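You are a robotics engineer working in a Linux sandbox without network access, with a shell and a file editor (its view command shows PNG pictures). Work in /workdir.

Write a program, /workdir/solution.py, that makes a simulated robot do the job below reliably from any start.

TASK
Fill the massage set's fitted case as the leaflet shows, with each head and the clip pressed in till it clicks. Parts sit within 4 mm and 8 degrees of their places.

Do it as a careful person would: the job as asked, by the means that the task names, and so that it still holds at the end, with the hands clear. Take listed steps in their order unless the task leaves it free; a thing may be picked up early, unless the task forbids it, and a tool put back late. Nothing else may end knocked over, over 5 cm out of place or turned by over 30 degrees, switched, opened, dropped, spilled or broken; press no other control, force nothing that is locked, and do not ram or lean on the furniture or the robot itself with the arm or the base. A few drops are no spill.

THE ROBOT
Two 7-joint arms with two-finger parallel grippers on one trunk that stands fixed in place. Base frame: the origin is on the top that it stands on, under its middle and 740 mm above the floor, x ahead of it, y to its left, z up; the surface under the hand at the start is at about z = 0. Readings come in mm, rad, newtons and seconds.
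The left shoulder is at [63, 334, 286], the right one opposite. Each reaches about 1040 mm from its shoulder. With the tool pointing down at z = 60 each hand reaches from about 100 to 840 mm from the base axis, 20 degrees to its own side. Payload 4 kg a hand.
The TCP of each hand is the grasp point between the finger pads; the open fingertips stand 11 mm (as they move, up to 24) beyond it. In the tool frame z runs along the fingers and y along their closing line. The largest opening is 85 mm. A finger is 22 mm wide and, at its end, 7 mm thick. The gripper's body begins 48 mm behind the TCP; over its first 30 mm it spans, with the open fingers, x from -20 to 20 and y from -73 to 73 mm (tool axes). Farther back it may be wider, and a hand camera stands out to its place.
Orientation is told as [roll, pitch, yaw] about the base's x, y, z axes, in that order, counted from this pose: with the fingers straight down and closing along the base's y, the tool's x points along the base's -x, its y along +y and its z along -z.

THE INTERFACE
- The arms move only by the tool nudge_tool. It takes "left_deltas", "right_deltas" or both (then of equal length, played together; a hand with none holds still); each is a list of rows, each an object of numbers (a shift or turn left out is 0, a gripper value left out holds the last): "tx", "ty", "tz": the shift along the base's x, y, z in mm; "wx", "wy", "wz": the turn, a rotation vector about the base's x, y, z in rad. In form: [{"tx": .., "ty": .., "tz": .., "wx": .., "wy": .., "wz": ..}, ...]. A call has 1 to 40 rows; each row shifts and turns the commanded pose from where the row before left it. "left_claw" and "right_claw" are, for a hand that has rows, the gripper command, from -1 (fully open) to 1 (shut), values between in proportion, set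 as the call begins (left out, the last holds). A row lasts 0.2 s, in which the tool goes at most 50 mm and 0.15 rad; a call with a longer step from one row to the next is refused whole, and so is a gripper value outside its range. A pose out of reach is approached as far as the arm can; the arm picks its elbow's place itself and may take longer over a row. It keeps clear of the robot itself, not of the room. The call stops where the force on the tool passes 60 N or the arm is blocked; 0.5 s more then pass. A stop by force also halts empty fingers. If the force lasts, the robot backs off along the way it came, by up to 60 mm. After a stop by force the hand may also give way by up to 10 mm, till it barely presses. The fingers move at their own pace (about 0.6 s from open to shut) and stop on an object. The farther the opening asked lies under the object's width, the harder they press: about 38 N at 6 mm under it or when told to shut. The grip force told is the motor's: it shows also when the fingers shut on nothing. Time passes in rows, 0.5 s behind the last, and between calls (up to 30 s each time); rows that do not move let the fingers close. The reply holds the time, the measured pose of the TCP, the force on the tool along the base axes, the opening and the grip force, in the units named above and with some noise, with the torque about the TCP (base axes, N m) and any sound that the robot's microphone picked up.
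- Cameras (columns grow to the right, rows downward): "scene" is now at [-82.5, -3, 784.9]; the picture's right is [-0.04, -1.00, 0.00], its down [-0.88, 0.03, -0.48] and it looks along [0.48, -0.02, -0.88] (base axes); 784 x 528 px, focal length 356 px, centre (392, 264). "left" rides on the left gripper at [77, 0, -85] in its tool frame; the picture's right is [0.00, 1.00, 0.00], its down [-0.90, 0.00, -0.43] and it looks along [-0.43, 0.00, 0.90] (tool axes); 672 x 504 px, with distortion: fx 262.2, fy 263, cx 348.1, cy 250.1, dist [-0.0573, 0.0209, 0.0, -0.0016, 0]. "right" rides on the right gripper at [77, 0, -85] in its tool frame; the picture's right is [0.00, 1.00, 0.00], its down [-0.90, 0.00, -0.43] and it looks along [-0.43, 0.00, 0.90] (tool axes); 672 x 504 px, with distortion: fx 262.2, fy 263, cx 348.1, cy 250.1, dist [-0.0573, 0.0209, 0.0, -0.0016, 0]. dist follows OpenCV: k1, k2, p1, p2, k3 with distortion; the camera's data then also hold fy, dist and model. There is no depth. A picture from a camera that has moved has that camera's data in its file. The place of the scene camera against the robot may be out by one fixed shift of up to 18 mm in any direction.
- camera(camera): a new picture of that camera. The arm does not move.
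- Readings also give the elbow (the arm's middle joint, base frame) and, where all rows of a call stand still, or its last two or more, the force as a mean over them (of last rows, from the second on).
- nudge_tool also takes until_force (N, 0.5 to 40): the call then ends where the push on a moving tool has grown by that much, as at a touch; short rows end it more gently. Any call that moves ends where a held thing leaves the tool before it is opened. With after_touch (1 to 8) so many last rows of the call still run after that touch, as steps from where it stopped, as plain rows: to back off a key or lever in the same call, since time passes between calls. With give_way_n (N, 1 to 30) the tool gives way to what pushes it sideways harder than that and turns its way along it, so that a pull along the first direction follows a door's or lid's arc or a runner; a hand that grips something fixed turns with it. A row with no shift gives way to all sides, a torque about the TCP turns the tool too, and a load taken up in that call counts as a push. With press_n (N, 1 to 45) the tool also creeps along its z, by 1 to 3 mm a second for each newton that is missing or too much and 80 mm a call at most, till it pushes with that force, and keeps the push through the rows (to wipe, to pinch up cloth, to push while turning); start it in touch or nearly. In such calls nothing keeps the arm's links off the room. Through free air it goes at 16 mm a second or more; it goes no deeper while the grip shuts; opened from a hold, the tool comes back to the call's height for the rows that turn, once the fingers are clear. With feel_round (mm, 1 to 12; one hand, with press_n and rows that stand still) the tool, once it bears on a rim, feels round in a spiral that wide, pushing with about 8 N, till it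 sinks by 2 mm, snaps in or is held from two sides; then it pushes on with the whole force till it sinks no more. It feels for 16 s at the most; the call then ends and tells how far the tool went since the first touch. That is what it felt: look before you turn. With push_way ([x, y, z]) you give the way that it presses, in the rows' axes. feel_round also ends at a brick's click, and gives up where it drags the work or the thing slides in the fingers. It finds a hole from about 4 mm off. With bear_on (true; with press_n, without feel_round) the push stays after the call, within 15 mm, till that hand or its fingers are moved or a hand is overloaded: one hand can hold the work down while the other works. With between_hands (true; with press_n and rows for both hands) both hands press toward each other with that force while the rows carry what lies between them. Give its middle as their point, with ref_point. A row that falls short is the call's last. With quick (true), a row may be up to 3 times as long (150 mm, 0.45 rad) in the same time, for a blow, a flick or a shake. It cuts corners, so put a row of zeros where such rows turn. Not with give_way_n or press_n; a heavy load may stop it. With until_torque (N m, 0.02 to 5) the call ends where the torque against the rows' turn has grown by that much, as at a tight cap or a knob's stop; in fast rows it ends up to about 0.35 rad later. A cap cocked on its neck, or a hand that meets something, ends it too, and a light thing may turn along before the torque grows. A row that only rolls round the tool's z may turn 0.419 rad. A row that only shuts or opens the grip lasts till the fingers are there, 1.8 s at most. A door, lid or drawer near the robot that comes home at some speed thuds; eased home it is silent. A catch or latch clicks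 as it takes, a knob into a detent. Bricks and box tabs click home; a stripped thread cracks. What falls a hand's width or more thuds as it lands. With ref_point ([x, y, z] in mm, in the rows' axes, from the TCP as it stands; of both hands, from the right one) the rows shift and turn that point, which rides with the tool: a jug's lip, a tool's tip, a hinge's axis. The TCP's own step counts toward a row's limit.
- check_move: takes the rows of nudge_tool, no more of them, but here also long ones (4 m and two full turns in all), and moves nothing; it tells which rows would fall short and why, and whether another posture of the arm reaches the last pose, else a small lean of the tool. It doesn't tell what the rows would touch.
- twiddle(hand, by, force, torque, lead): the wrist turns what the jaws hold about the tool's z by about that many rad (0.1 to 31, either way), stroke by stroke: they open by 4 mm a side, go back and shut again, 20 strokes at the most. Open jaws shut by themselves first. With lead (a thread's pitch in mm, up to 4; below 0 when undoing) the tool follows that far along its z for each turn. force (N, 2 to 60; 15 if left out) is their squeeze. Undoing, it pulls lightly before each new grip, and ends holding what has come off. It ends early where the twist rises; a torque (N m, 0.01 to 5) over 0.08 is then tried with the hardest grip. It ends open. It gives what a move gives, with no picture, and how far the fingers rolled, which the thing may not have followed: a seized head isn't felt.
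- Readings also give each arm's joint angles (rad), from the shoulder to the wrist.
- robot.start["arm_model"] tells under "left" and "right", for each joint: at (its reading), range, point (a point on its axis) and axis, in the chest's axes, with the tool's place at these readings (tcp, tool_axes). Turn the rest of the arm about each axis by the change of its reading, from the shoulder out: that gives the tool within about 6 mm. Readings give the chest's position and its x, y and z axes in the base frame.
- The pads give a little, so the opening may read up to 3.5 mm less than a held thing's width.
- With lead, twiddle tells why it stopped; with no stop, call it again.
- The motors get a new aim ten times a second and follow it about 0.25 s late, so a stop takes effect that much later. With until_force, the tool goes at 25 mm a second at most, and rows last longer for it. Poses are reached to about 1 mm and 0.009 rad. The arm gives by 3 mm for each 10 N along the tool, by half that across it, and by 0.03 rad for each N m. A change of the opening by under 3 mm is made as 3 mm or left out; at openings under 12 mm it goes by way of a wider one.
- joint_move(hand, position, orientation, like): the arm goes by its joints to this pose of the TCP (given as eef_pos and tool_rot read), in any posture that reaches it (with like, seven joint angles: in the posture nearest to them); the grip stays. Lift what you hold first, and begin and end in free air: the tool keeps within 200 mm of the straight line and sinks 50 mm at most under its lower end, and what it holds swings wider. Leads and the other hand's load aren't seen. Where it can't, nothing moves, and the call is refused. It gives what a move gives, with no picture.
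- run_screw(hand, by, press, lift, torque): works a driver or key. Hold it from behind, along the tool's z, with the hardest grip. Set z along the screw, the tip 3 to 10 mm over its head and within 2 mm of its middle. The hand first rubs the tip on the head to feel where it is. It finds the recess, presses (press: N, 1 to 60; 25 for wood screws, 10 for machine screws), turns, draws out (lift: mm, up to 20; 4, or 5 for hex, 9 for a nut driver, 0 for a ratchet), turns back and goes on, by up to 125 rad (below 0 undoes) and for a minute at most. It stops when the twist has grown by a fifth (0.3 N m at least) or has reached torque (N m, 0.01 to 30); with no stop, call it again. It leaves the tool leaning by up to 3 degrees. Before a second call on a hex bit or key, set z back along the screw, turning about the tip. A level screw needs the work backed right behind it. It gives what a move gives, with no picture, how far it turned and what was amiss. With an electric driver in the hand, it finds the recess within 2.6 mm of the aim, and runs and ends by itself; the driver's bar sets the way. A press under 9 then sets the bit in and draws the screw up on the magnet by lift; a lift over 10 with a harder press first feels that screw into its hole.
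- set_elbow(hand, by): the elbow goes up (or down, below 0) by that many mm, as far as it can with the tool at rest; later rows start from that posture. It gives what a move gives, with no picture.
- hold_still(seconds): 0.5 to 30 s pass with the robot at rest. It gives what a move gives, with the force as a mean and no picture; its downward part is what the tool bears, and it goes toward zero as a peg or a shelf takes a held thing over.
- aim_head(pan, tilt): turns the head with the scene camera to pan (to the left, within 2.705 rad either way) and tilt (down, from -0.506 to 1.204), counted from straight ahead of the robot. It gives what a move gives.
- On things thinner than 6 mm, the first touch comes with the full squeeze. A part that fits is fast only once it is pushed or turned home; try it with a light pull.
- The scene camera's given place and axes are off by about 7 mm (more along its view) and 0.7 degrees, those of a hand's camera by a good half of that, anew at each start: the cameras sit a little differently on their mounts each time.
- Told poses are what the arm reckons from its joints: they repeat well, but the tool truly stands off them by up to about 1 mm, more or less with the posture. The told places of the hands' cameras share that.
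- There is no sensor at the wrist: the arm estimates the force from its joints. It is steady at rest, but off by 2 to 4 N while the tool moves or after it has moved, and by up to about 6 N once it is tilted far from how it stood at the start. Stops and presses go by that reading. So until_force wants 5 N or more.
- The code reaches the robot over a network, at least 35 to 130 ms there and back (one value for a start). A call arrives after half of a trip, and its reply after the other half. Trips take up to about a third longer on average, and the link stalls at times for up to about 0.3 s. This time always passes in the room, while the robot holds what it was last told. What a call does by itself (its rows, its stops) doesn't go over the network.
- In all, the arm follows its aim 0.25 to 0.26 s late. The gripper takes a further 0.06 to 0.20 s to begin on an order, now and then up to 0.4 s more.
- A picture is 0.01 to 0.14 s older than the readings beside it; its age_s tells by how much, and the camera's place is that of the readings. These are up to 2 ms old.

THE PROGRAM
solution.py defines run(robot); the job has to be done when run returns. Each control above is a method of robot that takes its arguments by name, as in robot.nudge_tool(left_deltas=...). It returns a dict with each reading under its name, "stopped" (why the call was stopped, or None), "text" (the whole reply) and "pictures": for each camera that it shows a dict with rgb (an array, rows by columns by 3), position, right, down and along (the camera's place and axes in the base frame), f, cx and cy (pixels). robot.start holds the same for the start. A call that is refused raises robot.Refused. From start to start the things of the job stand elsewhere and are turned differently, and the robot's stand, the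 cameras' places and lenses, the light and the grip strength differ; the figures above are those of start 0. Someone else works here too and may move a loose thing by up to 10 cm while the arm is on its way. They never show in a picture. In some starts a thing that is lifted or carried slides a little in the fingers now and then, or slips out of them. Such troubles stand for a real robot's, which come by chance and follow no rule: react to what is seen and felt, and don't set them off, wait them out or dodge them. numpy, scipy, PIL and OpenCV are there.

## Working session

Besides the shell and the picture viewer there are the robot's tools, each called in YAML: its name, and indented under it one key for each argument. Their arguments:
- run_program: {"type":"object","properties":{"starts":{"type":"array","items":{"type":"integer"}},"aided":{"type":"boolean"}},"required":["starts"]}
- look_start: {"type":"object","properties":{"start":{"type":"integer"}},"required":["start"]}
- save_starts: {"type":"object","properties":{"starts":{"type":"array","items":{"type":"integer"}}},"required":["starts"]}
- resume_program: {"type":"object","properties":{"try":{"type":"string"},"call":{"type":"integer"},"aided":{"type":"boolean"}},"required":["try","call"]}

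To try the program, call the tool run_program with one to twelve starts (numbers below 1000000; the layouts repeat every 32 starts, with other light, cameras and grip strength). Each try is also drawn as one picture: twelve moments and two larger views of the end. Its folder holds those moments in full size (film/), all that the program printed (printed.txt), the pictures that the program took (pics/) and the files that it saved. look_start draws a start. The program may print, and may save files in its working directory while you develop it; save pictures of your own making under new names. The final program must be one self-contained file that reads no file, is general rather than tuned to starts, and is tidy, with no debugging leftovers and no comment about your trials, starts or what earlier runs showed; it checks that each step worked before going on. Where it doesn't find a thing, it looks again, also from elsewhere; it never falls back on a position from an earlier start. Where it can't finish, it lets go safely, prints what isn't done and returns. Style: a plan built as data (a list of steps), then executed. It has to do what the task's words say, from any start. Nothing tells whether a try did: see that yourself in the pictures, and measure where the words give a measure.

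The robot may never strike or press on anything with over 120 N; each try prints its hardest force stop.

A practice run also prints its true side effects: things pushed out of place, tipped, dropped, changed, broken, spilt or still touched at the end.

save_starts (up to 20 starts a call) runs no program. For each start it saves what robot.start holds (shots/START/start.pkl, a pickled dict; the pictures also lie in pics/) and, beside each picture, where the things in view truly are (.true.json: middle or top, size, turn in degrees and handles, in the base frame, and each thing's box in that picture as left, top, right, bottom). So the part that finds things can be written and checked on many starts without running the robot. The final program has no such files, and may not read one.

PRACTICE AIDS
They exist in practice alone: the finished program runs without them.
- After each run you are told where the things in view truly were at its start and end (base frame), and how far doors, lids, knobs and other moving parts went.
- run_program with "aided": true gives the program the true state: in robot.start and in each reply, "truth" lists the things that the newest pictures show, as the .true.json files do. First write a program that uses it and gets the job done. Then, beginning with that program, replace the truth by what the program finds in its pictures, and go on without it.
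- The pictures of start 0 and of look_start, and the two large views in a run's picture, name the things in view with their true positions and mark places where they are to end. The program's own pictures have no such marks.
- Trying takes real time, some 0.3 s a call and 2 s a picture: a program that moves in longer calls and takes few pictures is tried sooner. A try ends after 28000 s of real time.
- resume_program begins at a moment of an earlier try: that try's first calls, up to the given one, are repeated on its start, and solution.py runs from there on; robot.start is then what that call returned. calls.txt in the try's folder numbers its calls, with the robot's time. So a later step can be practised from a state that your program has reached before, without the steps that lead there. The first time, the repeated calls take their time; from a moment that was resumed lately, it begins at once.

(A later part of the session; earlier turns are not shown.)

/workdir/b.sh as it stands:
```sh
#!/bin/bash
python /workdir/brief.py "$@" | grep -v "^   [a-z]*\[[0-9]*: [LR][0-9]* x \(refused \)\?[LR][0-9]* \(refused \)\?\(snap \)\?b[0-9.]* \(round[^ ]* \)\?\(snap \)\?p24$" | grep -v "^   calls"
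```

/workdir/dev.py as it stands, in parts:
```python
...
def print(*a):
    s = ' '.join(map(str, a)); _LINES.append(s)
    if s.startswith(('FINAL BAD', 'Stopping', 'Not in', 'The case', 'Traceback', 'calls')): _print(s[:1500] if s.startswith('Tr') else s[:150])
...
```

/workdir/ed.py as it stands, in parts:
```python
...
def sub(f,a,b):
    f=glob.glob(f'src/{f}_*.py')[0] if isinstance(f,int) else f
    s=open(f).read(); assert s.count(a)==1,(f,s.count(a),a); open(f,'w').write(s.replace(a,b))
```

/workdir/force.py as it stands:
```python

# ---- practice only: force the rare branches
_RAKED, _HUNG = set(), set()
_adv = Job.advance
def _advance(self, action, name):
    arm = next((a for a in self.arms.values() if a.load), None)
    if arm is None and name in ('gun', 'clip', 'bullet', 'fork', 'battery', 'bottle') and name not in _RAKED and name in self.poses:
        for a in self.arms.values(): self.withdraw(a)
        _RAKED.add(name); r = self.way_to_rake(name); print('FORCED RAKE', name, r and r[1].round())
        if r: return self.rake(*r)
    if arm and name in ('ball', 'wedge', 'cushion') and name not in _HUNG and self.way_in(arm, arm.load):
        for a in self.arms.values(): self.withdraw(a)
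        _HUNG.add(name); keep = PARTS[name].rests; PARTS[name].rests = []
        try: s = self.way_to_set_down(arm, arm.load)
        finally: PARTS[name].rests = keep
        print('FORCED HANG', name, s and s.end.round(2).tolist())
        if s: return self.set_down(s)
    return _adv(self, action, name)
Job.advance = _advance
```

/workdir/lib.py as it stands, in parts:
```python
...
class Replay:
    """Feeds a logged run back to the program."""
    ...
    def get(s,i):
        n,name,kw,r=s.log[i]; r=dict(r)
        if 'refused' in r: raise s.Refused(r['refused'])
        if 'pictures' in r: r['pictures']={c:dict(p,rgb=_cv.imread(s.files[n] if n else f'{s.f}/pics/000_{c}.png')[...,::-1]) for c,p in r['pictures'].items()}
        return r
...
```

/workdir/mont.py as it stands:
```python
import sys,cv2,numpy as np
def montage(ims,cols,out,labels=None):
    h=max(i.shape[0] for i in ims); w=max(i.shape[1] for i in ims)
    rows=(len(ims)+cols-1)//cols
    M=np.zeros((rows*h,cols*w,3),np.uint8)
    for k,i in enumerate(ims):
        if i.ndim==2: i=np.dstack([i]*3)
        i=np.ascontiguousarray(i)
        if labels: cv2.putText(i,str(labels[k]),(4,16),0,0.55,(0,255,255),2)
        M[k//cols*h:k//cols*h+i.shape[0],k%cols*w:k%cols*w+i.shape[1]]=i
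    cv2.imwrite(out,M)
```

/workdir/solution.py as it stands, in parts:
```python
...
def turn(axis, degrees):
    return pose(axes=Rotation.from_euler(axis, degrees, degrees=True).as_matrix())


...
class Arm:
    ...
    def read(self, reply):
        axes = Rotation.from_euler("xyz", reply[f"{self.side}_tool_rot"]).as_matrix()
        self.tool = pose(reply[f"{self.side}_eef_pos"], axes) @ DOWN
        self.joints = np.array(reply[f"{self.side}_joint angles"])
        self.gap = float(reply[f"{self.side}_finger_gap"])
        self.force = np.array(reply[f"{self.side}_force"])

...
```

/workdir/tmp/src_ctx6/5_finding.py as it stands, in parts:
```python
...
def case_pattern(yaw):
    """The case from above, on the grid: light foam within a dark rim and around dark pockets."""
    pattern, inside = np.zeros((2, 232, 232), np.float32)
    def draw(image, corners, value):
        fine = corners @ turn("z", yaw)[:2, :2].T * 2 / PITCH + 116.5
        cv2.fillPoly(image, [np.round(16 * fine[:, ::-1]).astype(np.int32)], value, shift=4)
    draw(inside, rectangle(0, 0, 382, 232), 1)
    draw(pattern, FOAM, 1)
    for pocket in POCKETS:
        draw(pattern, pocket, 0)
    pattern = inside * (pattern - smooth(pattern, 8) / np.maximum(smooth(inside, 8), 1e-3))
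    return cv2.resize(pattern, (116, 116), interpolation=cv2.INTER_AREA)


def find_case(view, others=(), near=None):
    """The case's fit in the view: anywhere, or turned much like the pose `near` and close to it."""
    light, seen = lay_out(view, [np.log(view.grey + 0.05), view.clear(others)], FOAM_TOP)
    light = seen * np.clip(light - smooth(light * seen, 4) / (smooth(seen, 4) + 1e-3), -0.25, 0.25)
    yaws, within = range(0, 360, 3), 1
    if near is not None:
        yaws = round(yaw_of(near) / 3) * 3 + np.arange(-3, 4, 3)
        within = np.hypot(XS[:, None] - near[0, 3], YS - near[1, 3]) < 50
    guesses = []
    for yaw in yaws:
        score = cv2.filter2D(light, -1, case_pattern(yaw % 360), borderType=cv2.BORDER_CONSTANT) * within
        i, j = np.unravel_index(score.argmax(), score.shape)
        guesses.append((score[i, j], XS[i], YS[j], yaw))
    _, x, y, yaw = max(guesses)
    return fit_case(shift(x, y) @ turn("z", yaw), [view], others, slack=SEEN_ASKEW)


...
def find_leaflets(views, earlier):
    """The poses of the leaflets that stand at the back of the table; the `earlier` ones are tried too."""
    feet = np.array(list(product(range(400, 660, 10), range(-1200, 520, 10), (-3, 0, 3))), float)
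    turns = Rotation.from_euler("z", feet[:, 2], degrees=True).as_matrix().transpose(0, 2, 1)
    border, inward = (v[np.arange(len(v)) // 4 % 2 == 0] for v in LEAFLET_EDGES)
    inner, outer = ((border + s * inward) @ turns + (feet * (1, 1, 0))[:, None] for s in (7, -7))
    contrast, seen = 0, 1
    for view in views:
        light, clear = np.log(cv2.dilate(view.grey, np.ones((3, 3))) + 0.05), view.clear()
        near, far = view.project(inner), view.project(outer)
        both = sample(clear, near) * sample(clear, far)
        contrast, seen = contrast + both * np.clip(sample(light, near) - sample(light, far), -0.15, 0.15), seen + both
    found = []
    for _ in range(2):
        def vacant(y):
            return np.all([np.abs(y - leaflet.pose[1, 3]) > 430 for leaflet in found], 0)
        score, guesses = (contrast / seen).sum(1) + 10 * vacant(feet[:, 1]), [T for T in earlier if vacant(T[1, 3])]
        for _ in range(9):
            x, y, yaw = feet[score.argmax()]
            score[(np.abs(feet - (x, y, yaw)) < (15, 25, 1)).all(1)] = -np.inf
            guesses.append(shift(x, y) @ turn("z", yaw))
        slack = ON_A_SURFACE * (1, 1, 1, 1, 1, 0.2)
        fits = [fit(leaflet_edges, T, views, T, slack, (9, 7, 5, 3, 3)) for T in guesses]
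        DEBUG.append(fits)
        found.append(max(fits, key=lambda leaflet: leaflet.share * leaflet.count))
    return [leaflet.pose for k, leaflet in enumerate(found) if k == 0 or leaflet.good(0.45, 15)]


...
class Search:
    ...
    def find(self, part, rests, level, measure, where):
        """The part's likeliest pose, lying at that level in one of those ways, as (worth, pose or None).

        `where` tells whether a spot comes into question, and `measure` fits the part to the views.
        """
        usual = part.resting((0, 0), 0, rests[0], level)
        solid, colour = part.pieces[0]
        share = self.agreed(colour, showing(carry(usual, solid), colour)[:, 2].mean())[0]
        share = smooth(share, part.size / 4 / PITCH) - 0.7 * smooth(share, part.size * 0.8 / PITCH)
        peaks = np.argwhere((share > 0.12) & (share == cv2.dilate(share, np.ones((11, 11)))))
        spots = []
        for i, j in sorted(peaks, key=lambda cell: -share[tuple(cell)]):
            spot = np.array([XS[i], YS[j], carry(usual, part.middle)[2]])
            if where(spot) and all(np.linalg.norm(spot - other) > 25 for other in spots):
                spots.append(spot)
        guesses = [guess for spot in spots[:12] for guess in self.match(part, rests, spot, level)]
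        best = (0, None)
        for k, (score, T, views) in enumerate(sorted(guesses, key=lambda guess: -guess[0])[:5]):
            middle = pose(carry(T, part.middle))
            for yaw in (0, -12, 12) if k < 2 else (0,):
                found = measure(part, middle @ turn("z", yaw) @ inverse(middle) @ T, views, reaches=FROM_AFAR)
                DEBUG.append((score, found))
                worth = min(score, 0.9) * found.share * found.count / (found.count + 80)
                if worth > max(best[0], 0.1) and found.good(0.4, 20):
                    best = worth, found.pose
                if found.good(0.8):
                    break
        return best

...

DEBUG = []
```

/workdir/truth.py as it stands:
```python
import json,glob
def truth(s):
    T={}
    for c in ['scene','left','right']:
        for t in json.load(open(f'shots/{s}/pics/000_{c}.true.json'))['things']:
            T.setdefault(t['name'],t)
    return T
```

```bash
cd /workdir && cat src/3_vision.py
```

```text
# ---------------------------------------------------------------------------- pictures

class View:
    """A picture with its camera, and the boxes that stand in its way."""

    def __init__(self, picture, camera, fix, blockers):
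        self.camera, self.blockers = camera, blockers
        self.told = camera_pose(picture)
        self.eye = self.told @ fix
        self.focus = np.array([picture["f"], picture.get("fy", picture["f"])], float)
        self.centre = np.array([picture["cx"], picture["cy"]], float)
        self.bend = np.array(picture.get("dist", np.zeros(5)), float)
        rgb = np.asarray(picture["rgb"], np.float32)
        some = rgb[::4, ::4].reshape(-1, 3) + 1
        some = some[some.mean(1) > 0.6 * np.percentile(some.mean(1), 80)]
        cast = np.median(some / some.mean(1, keepdims=True), 0) * np.median(some.mean(1))
        self.rgb = (rgb / cast).astype(np.float32)  # the table comes out near (1, 1, 1)
        self.grey = smooth(self.rgb.mean(2), 0.6)

    def project(self, points):
        local = (np.asarray(points, float) - self.eye[:3, 3]) @ self.eye[:3, :3]
        x, y = (np.clip(local[..., k] / np.maximum(local[..., 2], 1), -4, 4) for k in (0, 1))
        k1, k2, p1, p2, k3 = self.bend
        r2 = x * x + y * y
        radial = 1 + r2 * (k1 + r2 * (k2 + r2 * k3))
        return np.stack([x * radial + 2 * p1 * x * y + p2 * (r2 + 2 * x * x),
                         y * radial + p1 * (r2 + 2 * y * y) + 2 * p2 * x * y], -1) * self.focus + self.centre

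    def ground(self, pixels, level):
        """The points at that height that the pixels show."""
        flat = (np.asarray(pixels, float).reshape(-1, 1, 2) - self.centre) / self.focus
        flat = cv2.undistortPoints(flat, np.eye(3), self.bend).reshape(-1, 2)
        rays = np.c_[flat, np.ones(len(flat))] @ self.eye[:3, :3].T
        points = self.eye[:3, 3] + rays * ((level - self.eye[2, 3]) / np.minimum(rays[:, 2:], -1e-3))
        return points.reshape(np.shape(pixels)[:-1] + (3,))

    def scale(self, points):
        """Pixels for each mm at those points."""
        return self.focus[0] / np.maximum((points - self.eye[:3, 3]) @ self.eye[:3, 2], 1)

    def sees(self, points, others=(), grow=1.5):
        pixels = self.project(points)
        seen = ((pixels > 3) & (pixels < np.array(self.grey.shape[::-1]) - 4)).all(-1)
        for b in (*self.blockers, *others):
            seen[seen] = ~b.hides(self.eye[:3, 3], points[seen], grow)
        return seen

    def clear(self, others=()):
        """A picture that is 1 where nothing known stands in front of the table."""
        height, width = self.grey.shape
        pixels = np.stack(np.meshgrid(np.arange(0, width, 4), np.arange(0, height, 4)), -1) + 1.5
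        seen = self.sees(self.ground(pixels, 0), others, grow=3)
        return cv2.resize(seen.astype(np.float32), (width, height), interpolation=cv2.INTER_NEAREST)

    @lru_cache(16)
    def cues(self, colour):
        """Pictures of which at least one falls at the edge of a thing of that colour."""
        if colour == DARK:
            return [-self.grey]
        if colour == METAL:
            return [self.grey, -self.grey]
        rgb = smooth(self.rgb, 0.6)
        if colour == WHITE:  # it may be shaded, but it is always warmer than the foam
            return [self.grey, -self.grey, 1.5 * smooth(rgb[..., 0] - rgb[..., 2], 0.8)]
        pure = cv2.cvtColor(np.float32([[[colour, 1, 1]]]), cv2.COLOR_HSV2RGB)[0, 0]
        way = unit(pure - pure.mean())
        aside = np.cross(way, unit(np.ones(3))).astype(np.float32)
        return [np.maximum(rgb @ way - 1.2 * np.abs(rgb @ aside), 0) * 1.6]

    @lru_cache(56)
    def mask(self, colour):
        """From 0 to 1, how surely each pixel has that colour; with None, any that isn't the table's."""
        hue, strength, value = cv2.split(cv2.cvtColor(smooth(self.rgb, 0.7), cv2.COLOR_RGB2HSV))
        if colour == WHITE:
            mask = np.clip((self.grey / self.backdrop(120) - 1.04) / 0.09, 0, 1) * (strength < 0.2)
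        elif colour == DARK:
            shade = value / self.backdrop(220)
            darkest = np.maximum(cv2.erode(shade, np.ones((self.window(20),) * 2)), 0.25)
            mask = np.clip((0.82 - shade) / 0.27, 0, 1) * (strength * value < 0.12)
            mask *= np.clip((darkest + 0.3 - shade) / 0.12, 0, 1)  # not the shadow around a dark thing
        elif colour is None:
            mask = (self.mask(DARK) > 0.85) | ((strength > 0.3) & (value > 0.2))
        else:
            off = np.abs((hue - colour + 180) % 360 - 180)
            mask = (off < (11 if colour < 60 else 22)) & (strength > 0.3) & (strength * value > 0.07)
        return mask.astype(np.float32)

    def backdrop(self, span):
        """The usual brightness within about that span of mm."""
        small = np.clip(self.grey[::4, ::4] * 120, 0, 255).astype(np.uint8)
        usual = cv2.medianBlur(small, self.window(span / 4)).astype(np.float32) / 120
        return cv2.resize(np.maximum(usual, 0.5), self.grey.shape[::-1])

    def window(self, span):
        """An odd number of pixels that covers about that span of mm on the table."""
        return int(span * self.focus[0] / max(self.eye[2, 3] - 40, 120) / 2) * 2 + 1


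def smooth(image, sigma):
    return cv2.GaussianBlur(image, (0, 0), sigma)


def camera_pose(picture):
    axes = np.column_stack([picture[k] for k in ("right", "down", "along")])
    return pose(picture["position"], squared_up(axes))


def sample(image, pixels, how=cv2.INTER_LINEAR):
    if not np.size(pixels):
        return np.zeros(np.shape(pixels)[:-1], np.float32)
    grid = np.asarray(pixels, np.float32).reshape(len(pixels), -1, 2)
    return cv2.remap(image, grid, None, how, borderMode=cv2.BORDER_REPLICATE).reshape(np.shape(pixels)[:-1])


def steps_along(images, pixels, ways, reach):
    """Where one of the images falls most steeply along each way: the offset, and by how much."""
    offsets = np.arange(-reach - 1.5, reach + 1.6, 0.25)
    spots = pixels[:, None] + ways[:, None] * offsets[:, None]
    lines = np.array([sample(image, spots, cv2.INTER_CUBIC) for image in images])
    fall = (lines[..., :-8] - lines[..., 8:]).max(0)
    offsets = offsets[4:-4]
    best = (fall * (1 - 0.4 * (offsets / reach) ** 2))[:, 1:-1].argmax(1) + 1
    rows = np.arange(len(best))
    for _ in range(2):
        best = np.clip(best + np.stack([fall[rows, best + k] for k in (-1, 0, 1)]).argmax(0) - 1,
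                       1, len(offsets) - 2)
    a, b, c = (fall[rows, best + k] for k in (-1, 0, 1))
    return offsets[best] + 0.25 * np.clip(0.5 * (c - a) / np.maximum(2 * b - a - c, 1e-6), -1, 1), b


@dataclass
class Edges:
    """Points of a model's outline in one view, with how far outside them the true edge lies."""
    view: View
    points: np.ndarray
    ways: np.ndarray
    offsets: np.ndarray
    falls: np.ndarray

    def slopes(self, frame):
        """How the offsets shrink as the model shifts and turns in that frame."""
        here = self.view.project(self.points)
        push = np.stack([((self.view.project(self.points + 0.1 * axis) - here) * self.ways).sum(1) * 10
                         for axis in frame[:3, :3].T], 1)
        return np.c_[push, np.cross(carry(inverse(frame), self.points), push)]

    def weights(self, reach):
        sure = np.clip((self.falls - 0.03) / 0.08, 0, 1)
        return sure / (1 + (self.offsets / max(0.3 * reach, 0.5)) ** 2) ** 1.5

    def matched(self):
        return (self.falls > 0.045) & (np.abs(self.offsets) < np.maximum(1.3, 0.6 * self.view.scale(self.points)))


def sheet_edges(border, normal, T, view, reach, others=()):
    """The edges of a light, flat sheet, given as points on its border and the ways inward."""
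    points, inward, normal = carry(T, border[0]), border[1] @ T[:3, :3].T, T[:3, :3] @ normal
    seen = view.sees(points + 0.5 * normal, others, grow=3)
    points, inward = points[seen], inward[seen]
    pixels = view.project(points)
    edge = unit(view.project(points + 0.1 * np.cross(inward, normal)) - pixels)
    ways = np.c_[edge[:, 1], -edge[:, 0]]
    ways *= np.sign(((pixels - view.project(points + 0.1 * inward)) * ways).sum(1))[:, None]
    return Edges(view, points, ways, *steps_along([view.grey], pixels, ways, reach))


case_edges = partial(sheet_edges, FOAM_EDGES, (0, 0, 1))
leaflet_edges = partial(sheet_edges, LEAFLET_EDGES, -LEAN[:3, 0])


def hulls(part, T, view):
    """Each piece's outline in the picture: its corners there and in space."""
    for solid, colour in part.pieces:
        points = carry(T, solid)
        pixels = view.project(points)
        order = cv2.convexHull(pixels.astype(np.float32), returnPoints=False)[:, 0]
        yield pixels[order], points[order], colour


def part_edges(part, T, view, reach, others=(), darks=()):
    """The part's outline, but for what the `others` hide and what is dark before the `darks`."""
    shapes = list(hulls(part, T, view))
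    sides = [np.roll(pixels, -1, 0) - pixels for pixels, _, _ in shapes]
    normals = [unit(np.c_[side[:, 1], -side[:, 0]]) for side in sides]
    found = []
    for k, (pixels, corners, colour) in enumerate(shapes):
        if colour == PLAIN:
            continue
        run = np.r_[0, np.cumsum(np.linalg.norm(sides[k], axis=1) + 1e-9)]
        marks = np.arange(0.5, run[-1], max(2.0, run[-1] / 150))
        side = np.searchsorted(run, marks) - 1
        share = ((marks - run[side]) / np.diff(run)[side])[:, None]
        points = corners[side] * (1 - share) + np.roll(corners, -1, 0)[side] * share
        spots, ways = view.project(points), normals[k][side]
        free = view.sees(points, others)
        if colour == DARK:
            free &= view.sees(10 * points - 9 * view.eye[:3, 3], darks)
        for j, (other, _, _) in enumerate(shapes):
            if j != k:
                free &= (((spots + 1.5 * ways)[:, None] - other) * normals[j]).sum(2).max(1) > 0.3
        found.append((points[free], ways[free], *steps_along(view.cues(colour), spots[free], ways[free], reach)))
    return Edges(view, *map(np.concatenate, zip(*found)))


@dataclass
class Fit:
    pose: np.ndarray
    total: int  # how many points of the outline are in sight
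    count: int  # how many of them lie on an edge

    @property
    def share(self):
        return self.count / max(self.total, 1)

    def good(self, share=0.6, count=25):
        return self.share >= share and self.count >= count


def fit(edges_of, T, views, frame, slack, reaches, range_doubt=0.0):
    """Moves a model from the pose T onto its edges in the views.

    It may shift (mm) and turn (degrees) by about `slack` along and about the axes of `frame`.
    Later views may stand off against the first by the arms' small errors, and the model's
    apparent size tells its distance from a camera to no better than `range_doubt` mm.
    """
    doubts = [np.diag(np.r_[slack[:3], np.radians(slack[3:])] ** 2)]
    for k, view in enumerate(views):
        ray = unit(carry(inverse(frame), view.eye[:3, 3]))
        doubts.append((0.9 if k else 0.02) ** 2 * np.eye(3) + range_doubt ** 2 * np.outer(ray, ray))
    stiffness = np.linalg.inv(block_diag(*doubts))
    moved = np.zeros(len(stiffness))

    def measure(reach):
        for view, off in zip(views, moved[6:].reshape(-1, 3)):
            yield edges_of(frame @ pose(off) @ twist(moved[:6]) @ inverse(frame) @ T, view, reach)

    for reach in reaches:
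        normal, pull = stiffness, -stiffness @ moved
        for k, edges in enumerate(measure(reach)):
            slopes = np.zeros((len(edges.points), len(moved)))
            slopes[:, :6] = edges.slopes(frame @ pose(moved[:3]))
            slopes[:, 3 * k + 6:3 * k + 9] = slopes[:, :3]
            weighted = slopes.T * edges.weights(reach)
            normal, pull = normal + weighted @ slopes, pull + weighted @ edges.offsets
        moved += np.linalg.solve(normal, pull)
    matched = np.concatenate([edges.matched() for edges in measure(2.5)])
    return Fit(frame @ twist(moved[:6]) @ inverse(frame) @ T, len(matched), matched.sum())


FROM_AFAR = (12, 10, 8, 6, 4, 3, 2, 2)  # how many pixels away an edge is looked for, round by round
ON_A_SURFACE = np.array([20, 20, 0.3, 0.1, 0.1, 20])
SEEN_ASKEW = np.array([20, 20, 10, 1, 1, 20])  # by a camera whose pose is not known well


def fit_case(case, views, others=(), reaches=(7, 5, 3, 2, 2), slack=ON_A_SURFACE):
    return fit(partial(case_edges, others=others), case, views, case, slack, reaches)


def fit_part(part, T, views, others=(), darks=(), reaches=(7, 5, 3, 2, 2), slack=ON_A_SURFACE, frame=None):
    frame = pose(carry(T, part.middle)) if frame is None else frame
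    edges_of = partial(part_edges, part, others=others, darks=darks)
    found = fit(edges_of, T, views, frame, slack, reaches, range_doubt=2.5)
    if not part.turns:  # a round part's turn about its own axis doesn't show
        found.pose = found.pose @ turn("z", -yaw_of(inverse(T) @ found.pose))
    return found
```

```bash
cd /workdir && python - <<'E'
from ed import sub
import re
sub(5,'        DEBUG.append(fits)\n','')
sub(5,'                DEBUG.append((score, found))\n','')
s=open('src/5_finding.py').read()
s=s.replace('''

DEBUG = []
''','\n').rstrip('\n')+'\n\n\n'
s=re.sub(r'\bPITCH\b','GRID',s)
s=s.replace('yaws, within = range(0, 360, 3), 1','yaws, allowed = range(0, 360, 3), 1').replace('        within = np.hypot','        allowed = np.hypot').replace('borderType=cv2.BORDER_CONSTANT) * within','borderType=cv2.BORDER_CONSTANT) * allowed')
s=s.replace('''GRID = 4
XS, YS = np.arange(-100, 860, GRID), np.arange(-860, 900, GRID)  # a grid over the table''','''GRID = 4  # the spacing of a grid over the table
XS, YS = np.arange(-100, 860, GRID), np.arange(-860, 900, GRID)''')
s=s.replace('''    pattern, inside = np.zeros((2, 232, 232), np.float32)
    def draw(image, corners, value):
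        fine = corners @ turn("z", yaw)[:2, :2].T * 2 / GRID + 116.5
        cv2.fillPoly(image, [np.round(16 * fine[:, ::-1]).astype(np.int32)], value, shift=4)
    draw(inside''','''    def draw(image, corners, value):
        fine = corners @ turn("z", yaw)[:2, :2].T * 2 / GRID + 116.5
        cv2.fillPoly(image, [np.round(16 * fine[:, ::-1]).astype(np.int32)], value, shift=4)

    pattern, inside = np.zeros((2, 232, 232), np.float32)
    draw(inside''')
open('src/5_finding.py','w').write(s)
E
grep -n "\bPITCH\b\|DEBUG" src/*.py dev.py; ./build.sh; awk 'length>118{print FILENAME": "FNR": "length}' src/*.py; python -m pyflakes solution.py 2>&1 | head
```

```text
2074 solution.py
python3.13: No module named pyflakes
```

run_program:
  starts: [46,49,51,53,72,66]
  aided: true

```text
start 46: the program ran to its end; ended at 1026 s after 509 calls; force stops 0; side effects: none; picture: runs/024_start46/film.png
truly, at the start (base frame, mm): fitted case middle [323.0, 281.0, 15.0], turned 178.0 degrees; display massage gun middle [106.0, 545.0, 24.0], turned -86.0 degrees; battery pack middle [459.0, 474.0, 18.0], turned 75.0 degrees; charger middle [455.0, -298.0, 32.0], turned -94.0 degrees; oil bottle middle [393.0, 92.0, 38.0], turned 152.0 degrees; ball head middle [362.0, -131.0, 16.0], turned 157.0 degrees; flat head middle [509.0, -124.0, 15.0], turned 17.0 degrees; bullet head middle [474.0, -215.0, 12.0], turned 151.0 degrees; fork head middle [315.0, 6.0, 10.0], turned -104.0 degrees; cushion head middle [579.0, -172.0, 18.0], turned -95.0 degrees; wedge head middle [218.0, -12.0, 11.0], turned -121.0 degrees; dome head middle [267.0, -262.0, 14.0], turned 179.0 degrees; holding clip middle [445.0, 608.0, 10.0], turned 106.0 degrees; leaflet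 middle [636.0, 170.0, 133.0], turned -90.0 degrees; bulb cage middle [365.0, -375.0, 38.0], turned -90.0 degrees
truly, at the end (base frame, mm): fitted case middle [323.0, 281.0, 15.0], turned 178.0 degrees; display massage gun middle [404.0, 304.0, 36.0], turned 177.0 degrees; battery pack middle [283.0, 330.0, 30.0], turned 177.0 degrees; charger middle [201.0, 365.0, 44.0], turned -2.0 degrees; oil bottle middle [200.0, 290.0, 50.0], turned -171.0 degrees; ball head middle [472.0, 192.0, 45.0], turned 177.0 degrees; flat head middle [422.0, 194.0, 38.0], turned -92.0 degrees; bullet head middle [371.0, 197.0, 46.0], turned -94.0 degrees; fork head middle [320.0, 199.0, 45.0], turned 178.0 degrees; cushion head middle [269.0, 201.0, 41.0], turned -85.0 degrees; wedge head middle [218.0, 203.0, 45.0], turned 177.0 degrees; dome head middle [167.0, 205.0, 38.0], turned -92.0 degrees; holding clip middle [437.0, 321.0, 39.0], turned 178.0 degrees
The case is filled.
calls 509 clock 1025.4 real 699 cpu 135

start 49: the program ran to its end; ended at 1206 s after 584 calls; force stops 0; side effects: none; picture: runs/024_start49/film.png
truly, at the start (base frame, mm): fitted case middle [278.0, 122.0, 15.0], turned 180.0 degrees; display massage gun middle [247.0, 460.0, 24.0], turned 23.0 degrees; battery pack middle [538.0, 391.0, 18.0], turned -34.0 degrees; charger middle [430.0, -280.0, 32.0], turned 42.0 degrees; oil bottle middle [117.0, -145.0, 38.0], turned -163.0 degrees; ball head middle [424.0, -79.0, 16.0], turned 49.0 degrees; flat head middle [553.0, -225.0, 15.0], turned 13.0 degrees; bullet head middle [351.0, -366.0, 12.0], turned -166.0 degrees; fork head middle [481.0, -411.0, 10.0], turned -30.0 degrees; cushion head middle [502.0,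 -318.0, 18.0], turned 120.0 degrees; wedge head middle [307.0, -140.0, 11.0], turned 98.0 degrees; dome head middle [426.0, -182.0, 14.0], turned 90.0 degrees; holding clip middle [422.0, 345.0, 10.0], turned -105.0 degrees; leaflet middle [615.0, 48.0, 133.0], turned -94.0 degrees; bulb cage middle [365.0, -475.0, 38.0], turned -90.0 degrees
truly, at the end (base frame, mm): fitted case middle [277.0, 122.0, 15.0], turned 180.0 degrees; display massage gun middle [358.0, 152.0, 36.0], turned 179.0 degrees; battery pack middle [238.0, 172.0, 30.0], turned 0.0 degrees; charger middle [154.0, 201.0, 44.0], turned -179.0 degrees; oil bottle middle [152.0, 129.0, 50.0], turned -12.0 degrees; ball head middle [430.0, 40.0, 45.0], turned -137.0 degrees; flat head middle [379.0, 40.0, 38.0], turned 179.0 degrees; bullet head middle [328.0, 40.0, 46.0], turned -89.0 degrees; fork head middle [277.0, 40.0, 45.0], turned 0.0 degrees; cushion head middle [226.0, 41.0, 41.0], turned 78.0 degrees; wedge head middle [175.0, 41.0, 45.0], turned 179.0 degrees; dome head middle [124.0, 41.0, 38.0], turned -100.0 degrees; holding clip middle [390.0, 167.0, 39.0], turned 179.0 degrees; leaflet middle [615.0, 48.0, 133.0], turned -94.0 degrees
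The case is filled.
calls 584 clock 1205.5 real 787 cpu 154

start 51: the program ran to its end; ended at 831 s after 457 calls; force stops 0; side effects: none; picture: runs/024_start51/film.png
truly, at the start (base frame, mm): fitted case middle [391.0, 169.0, 15.0], turned -87.0 degrees; display massage gun middle [154.0, 517.0, 24.0], turned -10.0 degrees; battery pack middle [542.0, 553.0, 18.0], turned 156.0 degrees; charger middle [125.0, 19.0, 32.0], turned -22.0 degrees; oil bottle middle [266.0, -110.0, 38.0], turned 137.0 degrees; ball head middle [194.0, -195.0, 16.0], turned -28.0 degrees; flat head middle [396.0, -94.0, 15.0], turned 113.0 degrees; bullet head middle [449.0, -276.0, 12.0], turned 47.0 degrees; fork head middle [211.0, 55.0, 10.0], turned -106.0 degrees; cushion head middle [410.0, -182.0, 18.0], turned 85.0 degrees; wedge head middle [257.0, -281.0, 11.0], turned -21.0 degrees; dome head middle [533.0, -195.0, 14.0], turned -115.0 degrees; holding clip middle [418.0, 474.0, 10.0], turned 65.0 degrees; leaflet middle [647.0, 133.0, 133.0], turned -90.0 degrees; bulb cage middle [365.0, -375.0, 38.0], turned -90.0 degrees; pink shade middle [265.0, -375.0, 9.0], turned -90.0 degrees
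truly, at the end (base frame, mm): fitted case middle [391.0, 169.0, 15.0], turned -87.0 degrees; display massage gun middle [359.0, 247.0, 36.0], turned -87.0 degrees; battery pack middle [345.0, 125.0, 30.0], turned 93.0 degrees; charger middle [321.0, 39.0, 44.0], turned -87.0 degrees; oil bottle middle [393.0, 42.0, 50.0], turned 149.0 degrees; ball head middle [465.0, 326.0, 45.0], turned 134.0 degrees; flat head middle [467.0, 275.0, 38.0], turned -169.0 degrees; bullet head middle [470.0, 224.0, 46.0], turned -178.0 degrees; fork head middle [473.0, 173.0, 45.0], turned 93.0 degrees; cushion head middle [475.0, 122.0, 41.0], turned -177.0 degrees; wedge head middle [478.0, 71.0, 45.0], turned 93.0 degrees; dome head middle [481.0, 21.0, 38.0], turned -165.0 degrees; holding clip middle [340.0, 278.0, 39.0], turned 93.0 degrees; leaflet middle [647.0, 133.0, 133.0], turned -90.0 degrees; bulb cage middle [365.0, -375.0, 38.0], turned -90.0 degrees
The case is filled.
calls 457 clock 830.8 real 624 cpu 120

start 53: the program ran to its end; ended at 866 s after 473 calls; force stops 0; side effects: none; picture: runs/024_start53/film.png
truly, at the start (base frame, mm): fitted case middle [375.0, 88.0, 15.0], turned -92.0 degrees; display massage gun middle [280.0, 450.0, 24.0], turned -6.0 degrees; battery pack middle [442.0, 357.0, 18.0], turned 116.0 degrees; charger middle [159.0, -6.0, 32.0], turned -29.0 degrees; oil bottle middle [143.0, -192.0, 38.0], turned 154.0 degrees; ball head middle [204.0, -373.0, 16.0], turned -45.0 degrees; flat head middle [556.0, -186.0, 15.0], turned 159.0 degrees; bullet head middle [440.0, -184.0, 12.0], turned 59.0 degrees; fork head middle [173.0, 188.0, 10.0], turned -52.0 degrees; cushion head middle [522.0, -419.0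, 18.0], turned -103.0 degrees; wedge head middle [244.0, -193.0, 11.0], turned 142.0 degrees; dome head middle [322.0, -231.0, 14.0], turned 150.0 degrees; holding clip middle [651.0, 374.0, 10.0], turned -42.0 degrees; leaflet middle [623.0, 78.0, 133.0], turned -92.0 degrees; bulb cage middle [365.0, -475.0, 38.0], turned -90.0 degrees; bulb cage middle [365.0, -565.0, 38.0], turned -90.0 degrees
truly, at the end (base frame, mm): fitted case middle [374.0, 88.0, 15.0], turned -92.0 degrees; display massage gun middle [349.0, 170.0, 36.0], turned -92.0 degrees; battery pack middle [323.0, 49.0, 30.0], turned 88.0 degrees; charger middle [294.0, -36.0, 44.0], turned -92.0 degrees; oil bottle middle [364.0, -38.0, 50.0], turned -146.0 degrees; ball head middle [462.0, 239.0, 45.0], turned 132.0 degrees; flat head middle [460.0, 187.0, 38.0], turned 95.0 degrees; bullet head middle [458.0, 136.0, 46.0], turned 177.0 degrees; fork head middle [456.0, 85.0, 45.0], turned 88.0 degrees; cushion head middle [455.0, 34.0, 41.0], turned 178.0 degrees; wedge head middle [453.0, -17.0, 45.0], turned 88.0 degrees; dome head middle [451.0, -67.0, 38.0], turned -175.0 degrees; holding clip middle [333.0, 201.0, 39.0], turned 88.0 degrees; leaflet middle [623.0, 78.0, 133.0], turned -92.0 degrees
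The case is filled.
calls 473 clock 865.6 real 624 cpu 118

start 72: the program ran to its end; ended at 1048 s after 544 calls; force stops 0; side effects: none; picture: runs/024_start72/film.png
truly, at the start (base frame, mm): fitted case middle [324.0, 207.0, 15.0], turned -91.0 degrees; display massage gun middle [72.0, 481.0, 24.0], turned 177.0 degrees; battery pack middle [426.0, 593.0, 18.0], turned 26.0 degrees; charger middle [115.0, -4.0, 32.0], turned 108.0 degrees; oil bottle middle [234.0, -139.0, 38.0], turned 117.0 degrees; ball head middle [69.0, -227.0, 16.0], turned 84.0 degrees; flat head middle [351.0, -149.0, 15.0], turned 15.0 degrees; bullet head middle [423.0, -149.0, 12.0], turned 64.0 degrees; fork head middle [596.0, 36.0, 10.0], turned -62.0 degrees; cushion head middle [514.0, -150.0, 18.0], turned -135.0 degrees; wedge head middle [356.0, -236.0, 11.0], turned -93.0 degrees; dome head middle [503.0, 26.0, 14.0], turned -77.0 degrees; holding clip middle [73.0, 205.0, 10.0], turned 27.0 degrees; leaflet middle [574.0, 305.0, 133.0], turned -85.0 degrees; bulb cage middle [315.0, -325.0, 38.0], turned -90.0 degrees
truly, at the end (base frame, mm): fitted case middle [324.0, 207.0, 15.0], turned -91.0 degrees; display massage gun middle [297.0, 287.0, 36.0], turned -91.0 degrees; battery pack middle [275.0, 166.0, 30.0], turned 88.0 degrees; charger middle [243.0, 83.0, 44.0], turned 89.0 degrees; oil bottle middle [316.0, 82.0, 50.0], turned 173.0 degrees; ball head middle [409.0, 358.0, 45.0], turned 136.0 degrees; flat head middle [408.0, 307.0, 38.0], turned 177.0 degrees; bullet head middle [407.0, 256.0, 46.0], turned -179.0 degrees; fork head middle [406.0, 205.0, 45.0], turned 89.0 degrees; cushion head middle [405.0, 154.0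, 41.0], turned 179.0 degrees; wedge head middle [404.0, 103.0, 45.0], turned 89.0 degrees; dome head middle [403.0, 52.0, 38.0], turned 175.0 degrees; holding clip middle [281.0, 319.0, 39.0], turned 89.0 degrees; leaflet middle [574.0, 305.0, 133.0], turned -85.0 degrees; bulb cage middle [315.0, -325.0, 38.0], turned -90.0 degrees; pink shade middle [215.0, -325.0, 9.0], turned -90.0 degrees
The case is filled.
calls 544 clock 1047.5 real 704 cpu 141

start 66: the program ran to its end; ended at 902 s after 476 calls; force stops 0; side effects: none; picture: runs/024_start66/film.png
truly, at the start (base frame, mm): fitted case middle [346.0, 140.0, 15.0], turned -90.0 degrees; display massage gun middle [236.0, 477.0, 24.0], turned 166.0 degrees; battery pack middle [394.0, 444.0, 18.0], turned 85.0 degrees; charger middle [348.0, -231.0, 32.0], turned 161.0 degrees; oil bottle middle [170.0, -349.0, 38.0], turned -13.0 degrees; ball head middle [403.0, -348.0, 16.0], turned -118.0 degrees; flat head middle [123.0, -76.0, 15.0], turned -53.0 degrees; bullet head middle [548.0, -201.0, 12.0], turned -7.0 degrees; fork head middle [453.0, -199.0, 10.0], turned -147.0 degrees; cushion head middle [52.0, -125.0, 18.0], turned 98.0 degrees; wedge head middle [186.0, -203.0, 11.0], turned 122.0 degrees; dome head middle [156.0, 8.0, 14.0], turned -110.0 degrees; holding clip middle [32.0, 187.0, 10.0], turned 161.0 degrees; leaflet middle [581.0, 78.0, 133.0], turned -92.0 degrees; bulb cage middle [315.0, -425.0, 38.0], turned -90.0 degrees; pink shade middle [215.0, -425.0, 9.0], turned -90.0 degrees
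truly, at the end (base frame, mm): fitted case middle [346.0, 140.0, 15.0], turned -90.0 degrees; display massage gun middle [319.0, 222.0, 36.0], turned -91.0 degrees; battery pack middle [296.0, 98.0, 30.0], turned 90.0 degrees; charger middle [267.0, 16.0, 44.0], turned 90.0 degrees; oil bottle middle [341.0, 15.0, 50.0], turned 26.0 degrees; ball head middle [428.0, 293.0, 45.0], turned 137.0 degrees; flat head middle [428.0, 243.0, 38.0], turned 179.0 degrees; bullet head middle [428.0, 191.0, 46.0], turned -180.0 degrees; fork head middle [428.0, 140.0, 45.0], turned 91.0 degrees; cushion head middle [428.0, 89.0, 41.0], turned -180.0 degrees; wedge head middle [428.0, 38.0, 45.0], turned 90.0 degrees; dome head middle [428.0, -12.0, 38.0], turned -177.0 degrees; holding clip middle [301.0, 252.0, 39.0], turned 90.0 degrees; leaflet middle [581.0, 78.0, 133.0], turned -92.0 degrees
The case is filled.
calls 476 clock 901.5 real 641 cpu 120
```

```bash
cd /workdir && ./b.sh 024 | cut -c1-250; grep -h FINAL runs/024*/dbg.txt | cut -c1-220
```

```text
024_start46 stock []
   clip[73: L0 L0 touch R0 x L0 b14.7 snap p24
   fork[242: L0 x R0 thud <the right arm did not get through: stopped (right hand): the held thing left the> <the fork slipped out of the fingers> FIND[267 found [-0.9  0.8  1.3] tilt0 z0.0 R0 R0 b17.8 snap p24
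   FINAL OK worst 2.3 unseen 0
024_start49 stock []
   gun[35: L8 L7 b16.9 Lt h11.5 p18 <the gun stands 11 mm too high> L0 L0 b22.6 round[-3.4,0.8,-4.4] Lt h0.1 Lt h-0.2 Rt h-1.0
   wedge[336: L8 x thud <the left arm did not get through: stopped (left hand): the held thing left the t> <the wedge slipped out of the fingers> FIND[348 found [-0.9 -0.2  0.9] tilt79 z-7.0 L0 x R0 b26.7 round[-0.4,-0.6,-7.3] snap p24
   bottle[504: L15 L15 <the left arm did not get through: stopped (left hand): the held thing left the t> <the bottle slipped out of the fingers> FIND[515 found [-0.6 -1.   0.2] tilt90 z-5.0 L0 x R3 b15.3 round[-0.3,1.1,-0.4] Rt h-0.7 <The case is fi
   FINAL OK worst 2.3 unseen 0
024_start51 stock []
   FINAL OK worst 2.0 unseen 0
024_start53 stock []
   FINAL OK worst 2.9 unseen 0
024_start66 stock []
   FINAL OK worst 1.6 unseen 0
024_start72 stock []
   gun[37: L30 L30 touch R0 R0 b24.8 round[-1.6,-3.3,-8.4] Lt h-0.2 Rt h-0.4 Rt h-0.2
   clip[98: R0 R0 touch L0 x R1 b27.0 round[-0.1,-1.0,-13.7] snap p24
   ball[154: R30 <the ball is not where it was> FIND[163 found [-1.3  0.4  1. ] tilt78 z-9.0 R30 x L0 b27.0 round[-0.6,0.2,-7.0] snap p24
   fork[284: L8 L8 touch R0 x L1 b18.8 snap p24
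   FINAL OK worst 1.2 unseen 0
FINAL OK gun 2.3/0/1 clip 1.1/0/0 ball 2.0/1/0 flat 1.5/1/0 bullet 0.3/1/0 fork 0.1/0/0 cushion 0.2/0/0 wedge 0.4/0/1 dome 0.8/0/0 battery 1.7/0/1 charger 1.7/0/0 bottle 1.9/0/0
FINAL OK gun 2.0/0/1 clip 0.9/0/1 ball 0.0/1/0 flat 0.0/1/0 bullet 0.0/0/0 fork 0.0/0/0 cushion 1.0/0/0 wedge 1.0/0/1 dome 1.1/1/0 battery 2.3/0/0 charger 2.2/0/1 bottle 2.1/0/0
FINAL OK gun 1.1/0/0 clip 0.6/0/0 ball 0.1/0/0 flat 0.6/1/0 bullet 0.3/1/0 fork 0.3/1/0 cushion 0.7/0/0 wedge 0.5/1/0 dome 0.7/0/0 battery 1.1/0/0 charger 1.7/0/0 bottle 2.0/0/0
FINAL OK gun 0.4/0/0 clip 0.6/0/0 ball 1.2/1/0 flat 0.5/1/0 bullet 0.3/0/0 fork 0.1/0/0 cushion 0.8/0/0 wedge 0.6/0/0 dome 1.0/2/0 battery 0.8/0/0 charger 2.9/0/0 bottle 1.5/0/0
FINAL OK gun 1.6/0/1 clip 0.1/0/0 ball 0.0/0/0 flat 1.0/1/0 bullet 0.0/1/0 fork 0.0/0/1 cushion 0.0/0/0 wedge 0.0/0/0 dome 1.1/1/0 battery 1.5/0/0 charger 1.4/0/0 bottle 0.5/0/0
FINAL OK gun 1.2/0/0 clip 0.9/0/0 ball 0.6/1/0 flat 0.6/1/0 bullet 0.6/1/0 fork 0.6/0/0 cushion 0.6/1/0 wedge 0.6/1/0 dome 0.8/1/0 battery 1.2/0/1 charger 0.9/0/0 bottle 1.0/0/0
```

```bash
cd /workdir && grep -n -B3 -A3 "True None\|not where" runs/024_start72/dbg.txt | cut -c1-200 | head -70; grep -n -B3 -A3 "True None" runs/024_start46/dbg.txt | cut -c1-200 | head -12
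```

```text
19-   TEXT 76 nudge_tool ['the right tool went since the first touch: [-1.6, -3.3, -8.4]', 'stopped in row 2 (right hand): it sank and bears again, or is held from two sides; the commanded pose is now
20-[79 206s] stroke left gun at [346. 347.  84.] lean 0 w 0 cost 0.8
21-[80 208s] park right
22:[84 217s]  feel {} miss [ 0.38 -0.15 14.8 ] F [1.7 1.5 2.4] gap 0.0 True None
23-[86 219s] stroke right gun at [344. 242.  84.] lean 0 w 0 cost 0.3
24-[87 221s] park left
25:[91 231s]  feel {} miss [-0.34  0.13 14.6 ] F [ 0.8 -0.1  1.9] gap 0.0 True None
26-[93 233s] stroke right gun at [232. 321.  84.] lean 0 w 0 cost 0.1
27:[96 237s]  feel {} miss [-0.32 -0.2  14.8 ] F [ 1.2 -0.7  1.3] gap 0.0 True None
28-[98 239s]  SEAT gun
29-[98 239s] ===== clip
30-[98 239s] stroke right clip at [ 79. 185.  27.] lean 0 w 9 cost 13.7
--
51-[154 348s] ===== ball
52-[154 348s] stroke right ball at [  71. -195.   28.] lean 30 w 20 cost 5.0
53-[158 358s]  refit (1.00 n51 0.9/0.4) [-0.1  0.3  0.4]
54:ball: the ball is not where it was
55-[163 366s] FIND AGAIN ball
56-[167 368s] park right
57-[177 394s]  found [-1.3  0.4  1. ] {'name': 'ball head', 'centre': [69.0, -227.0, 16.0], 'size': [38.0, 38.0, 66.0], 'yaw': 84.0, 'tilt': 78, 'foot_top_z': [-9.0, 41.0]}
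--
171-   TEXT 470 nudge_tool ['the left tool went since the first touch: [-1.2, -0.7, -14.8]', 'stopped in row 2 (left hand): it sank and bears again, or is held from two sides; the commanded pose is no
172-[473 925s] stroke right battery at [241. 167.  71.] lean 0 w 0 cost 0.6
173-[474 927s] park left
174:[478 940s]  feel {} miss [ 0.48 -0.1  14.8 ] F [0.8 0.8 2. ] gap 0.0 True None
175-[480 942s] stroke right battery at [307. 166.  71.] lean 0 w 0 cost 0.0
176:[483 947s]  feel {} miss [-0.31  0.44 14.6 ] F [ 1.1 -0.2  0.2] gap 0.0 True None
177-[485 949s]  SEAT battery
178-[485 949s] ===== charger
179-[485 949s] stroke right charger at [115.  -3.  45.] lean 0 w 45 cost 1.0
--
185-   TEXT 503 nudge_tool ['the right tool went since the first touch: [-3.7, -1.0, -15.6]', 'stopped in row 2 (right hand): it sank and bears again, or is held from two sides; the commanded pose is 
186-[506 986s] stroke left charger at [243.  83. 100.] lean 0 w 0 cost 0.4
187-[507 988s] park right
188:[511 998s]  feel {} miss [ 0.16 -0.44 14.7 ] F [1.3 0.3 1.3] gap 0.0 True None
189-[513 1000s]  SEAT charger
190-[513 1000s] ===== bottle
191-[513 1000s] stroke left bottle at [ 234. -140.   48.] lean 0 w 32 cost 0.3
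--
197-[531 1027s]  feel {'force': 10, 'step': 3} miss [ 0.36 -0.11 28.28] F [0.3 0.2 1.4] gap 31.6 True bottom 28.4
198-   TEXT 532 nudge_tool ['the left tool went since the first touch: [-3.2, 2.1, -14.9]', 'stopped in row 2 (left hand): it sank and bears again, or is held from two sides; the commanded pose is now
199-[535 1037s] stroke left bottle at [316.  81. 111.] lean 0 w 0 cost 0.2
200:[539 1046s]  feel {} miss [ 0.37  0.34 14.6 ] F [0.3 2.3 1.7] gap 0.0 True None
201-[541 1048s]  SEAT bottle
202-The case is filled.
203-FINAL OK gun 1.2/0/0 clip 0.9/0/0 ball 0.6/1/0 flat 0.6/1/0 bullet 0.6/1/0 fork 0.6/0/0 cushion 0.6/1/0 wedge 0.6/1/0 dome 0.8/1/0 battery 1.2/0/1 charger 0.9/0/0 bottle 1.0/0/0
8-[48 156s]  load 1 (0.37 n89 0.0/0.0) (0.83 n200 0.9/0.9) [-0.2  0.1 -0.3 -0.8 -0.2 -0.4] err [-0.5  1.3  0.8] tilt 1/0 gap 37.8
9-[54 164s]  feel {'force': 10, 'step': 3} miss [-0.45 -0.07 12.96] F [-1.  -0.5 -0.9] gap 37.8 True bottom 12.7
10-[57 169s] stroke left gun at [462. 255.  84.] lean 0 w 0 cost 0.5
11:[61 180s]  feel {} miss [ 0.31  0.03 14.7 ] F [-2.9  1.   2.8] gap 0.0 True None
12-[63 182s] stroke left gun at [357. 260.  84.] lean 0 w 0 cost 0.3
13:[66 186s]  feel {} miss [ 0.52 -0.34 14.8 ] F [ 0.6 -1.2  1.4] gap 0.0 True None
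14-[68 188s] stroke left gun at [440. 370.  84.] lean 0 w 0 cost 0.1
15:[71 193s]  feel {} miss [-0.26 -0.21 14.9 ] F [-0.4 -0.1  1.7] gap 0.0 True None
16-[73 195s]  SEAT gun
17-[73 195s] ===== clip
18-[73 195s] stroke left clip at [444. 570.  27.] lean 0 w 8 cost 12.1
--
```

```bash
cd /workdir && sed -n 155,166p runs/024_start72/calls.txt | cut -c1-150; ls runs/024_start72/pics | awk -F_ '$1>=150 && $1<=175' | grep png; sed -n 51,66p runs/024_start72/dbg.txt | cut -c1-160
```

```text
155 352.0 s nudge_tool
156 355.8 s joint_move
157 358.5 s joint_move
158 358.6 s camera
159 358.8 s check_move
160 363.6 s nudge_tool
161 363.6 s camera
162 365.1 s nudge_tool
163 366.3 s nudge_tool
164 368.4 s hold_still
165 368.5 s camera
166 368.6 s camera
157_right.png
158_left.png
166_right.png
167_left.png
171_right.png
175_right.png
[154 348s] ===== ball
[154 348s] stroke right ball at [  71. -195.   28.] lean 30 w 20 cost 5.0
[158 358s]  refit (1.00 n51 0.9/0.4) [-0.1  0.3  0.4]
ball: the ball is not where it was
[163 366s] FIND AGAIN ball
[167 368s] park right
[177 394s]  found [-1.3  0.4  1. ] {'name': 'ball head', 'centre': [69.0, -227.0, 16.0], 'size': [38.0, 38.0, 66.0], 'yaw': 84.0, 'tilt': 78, 'foot_top_z': [-9.
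[177 394s] stroke right ball at [  71. -195.   28.] lean 30 w 20 cost 5.7
[177 394s] park left
[180 419s]  refit (1.00 n106 2.0/0.0) [0.  1.9 1. ]
[183 424s]  refit (0.99 n191 0.3/0.0) [-0.3  1.9  1. ]
[186 429s] handover [430. -34. 157.] [ 42.   0.  32.  82. -82. -60.]
[192 442s]  load 2 (0.35 n61 0.0/0.0) (0.99 n181 1.0/1.3) [ 0.8  0.6  0.6 -0.2 -1.2  0.6] err [ 0.8 -0.3 -0.1] tilt 55/55 gap 20.0
[201 452s]  load 2 (0.67 n118 0.0/0.0) (0.99 n175 1.2/0.3) [-0.3  0.4 -0.9 -0.3 -0.2  0. ] err [ 1.1  0.5 -0.1] tilt 55/55 gap 37.6
[201 452s] stroke left ball at [409. 359.  65.] lean 0 w 38 cost 0.4
[203 460s]  load 1 (0.51 n24 0.0/0.0) (0.96 n44 1.3/0.5) [ 0.  -1.1 -0.1  0.2  0.5 -0. ] err [-2.1 -1.7  0.9] tilt 1/0 gap 37.6
```

```bash
cd /workdir && python - <<'E'
from lib import *
R=Replay('024_start72')
for n in (158,161,180,183): print(n,R.files[n])
montage([cv2.imread(R.files[n]) for n in (158,161,180,183)],2,'tmp/a.png')
for n,name,kw,r in R.log[157:163]:
    print(n,name,r.get('right_eef_pos'),r.get('right_force'),r.get('stopped'))
E
```

```text
158 /workdir/runs/024_start72/pics/188_right.png
161 /workdir/runs/024_start72/pics/192_right.png
180 /workdir/runs/024_start72/pics/213_right.png
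183 /workdir/runs/024_start72/pics/216_right.png
157 joint_move [71.3, -195.0, 127.7] [2.0, 1.9, 2.5] None
158 camera None None None
159 check_move None None None
160 nudge_tool [71.9, -195.2, 27.6] [2.1, 1.2, 3.3] None
161 camera None None None
162 nudge_tool [71.5, -194.9, 52.4] [2.1, 0.4, 1.5] None
```

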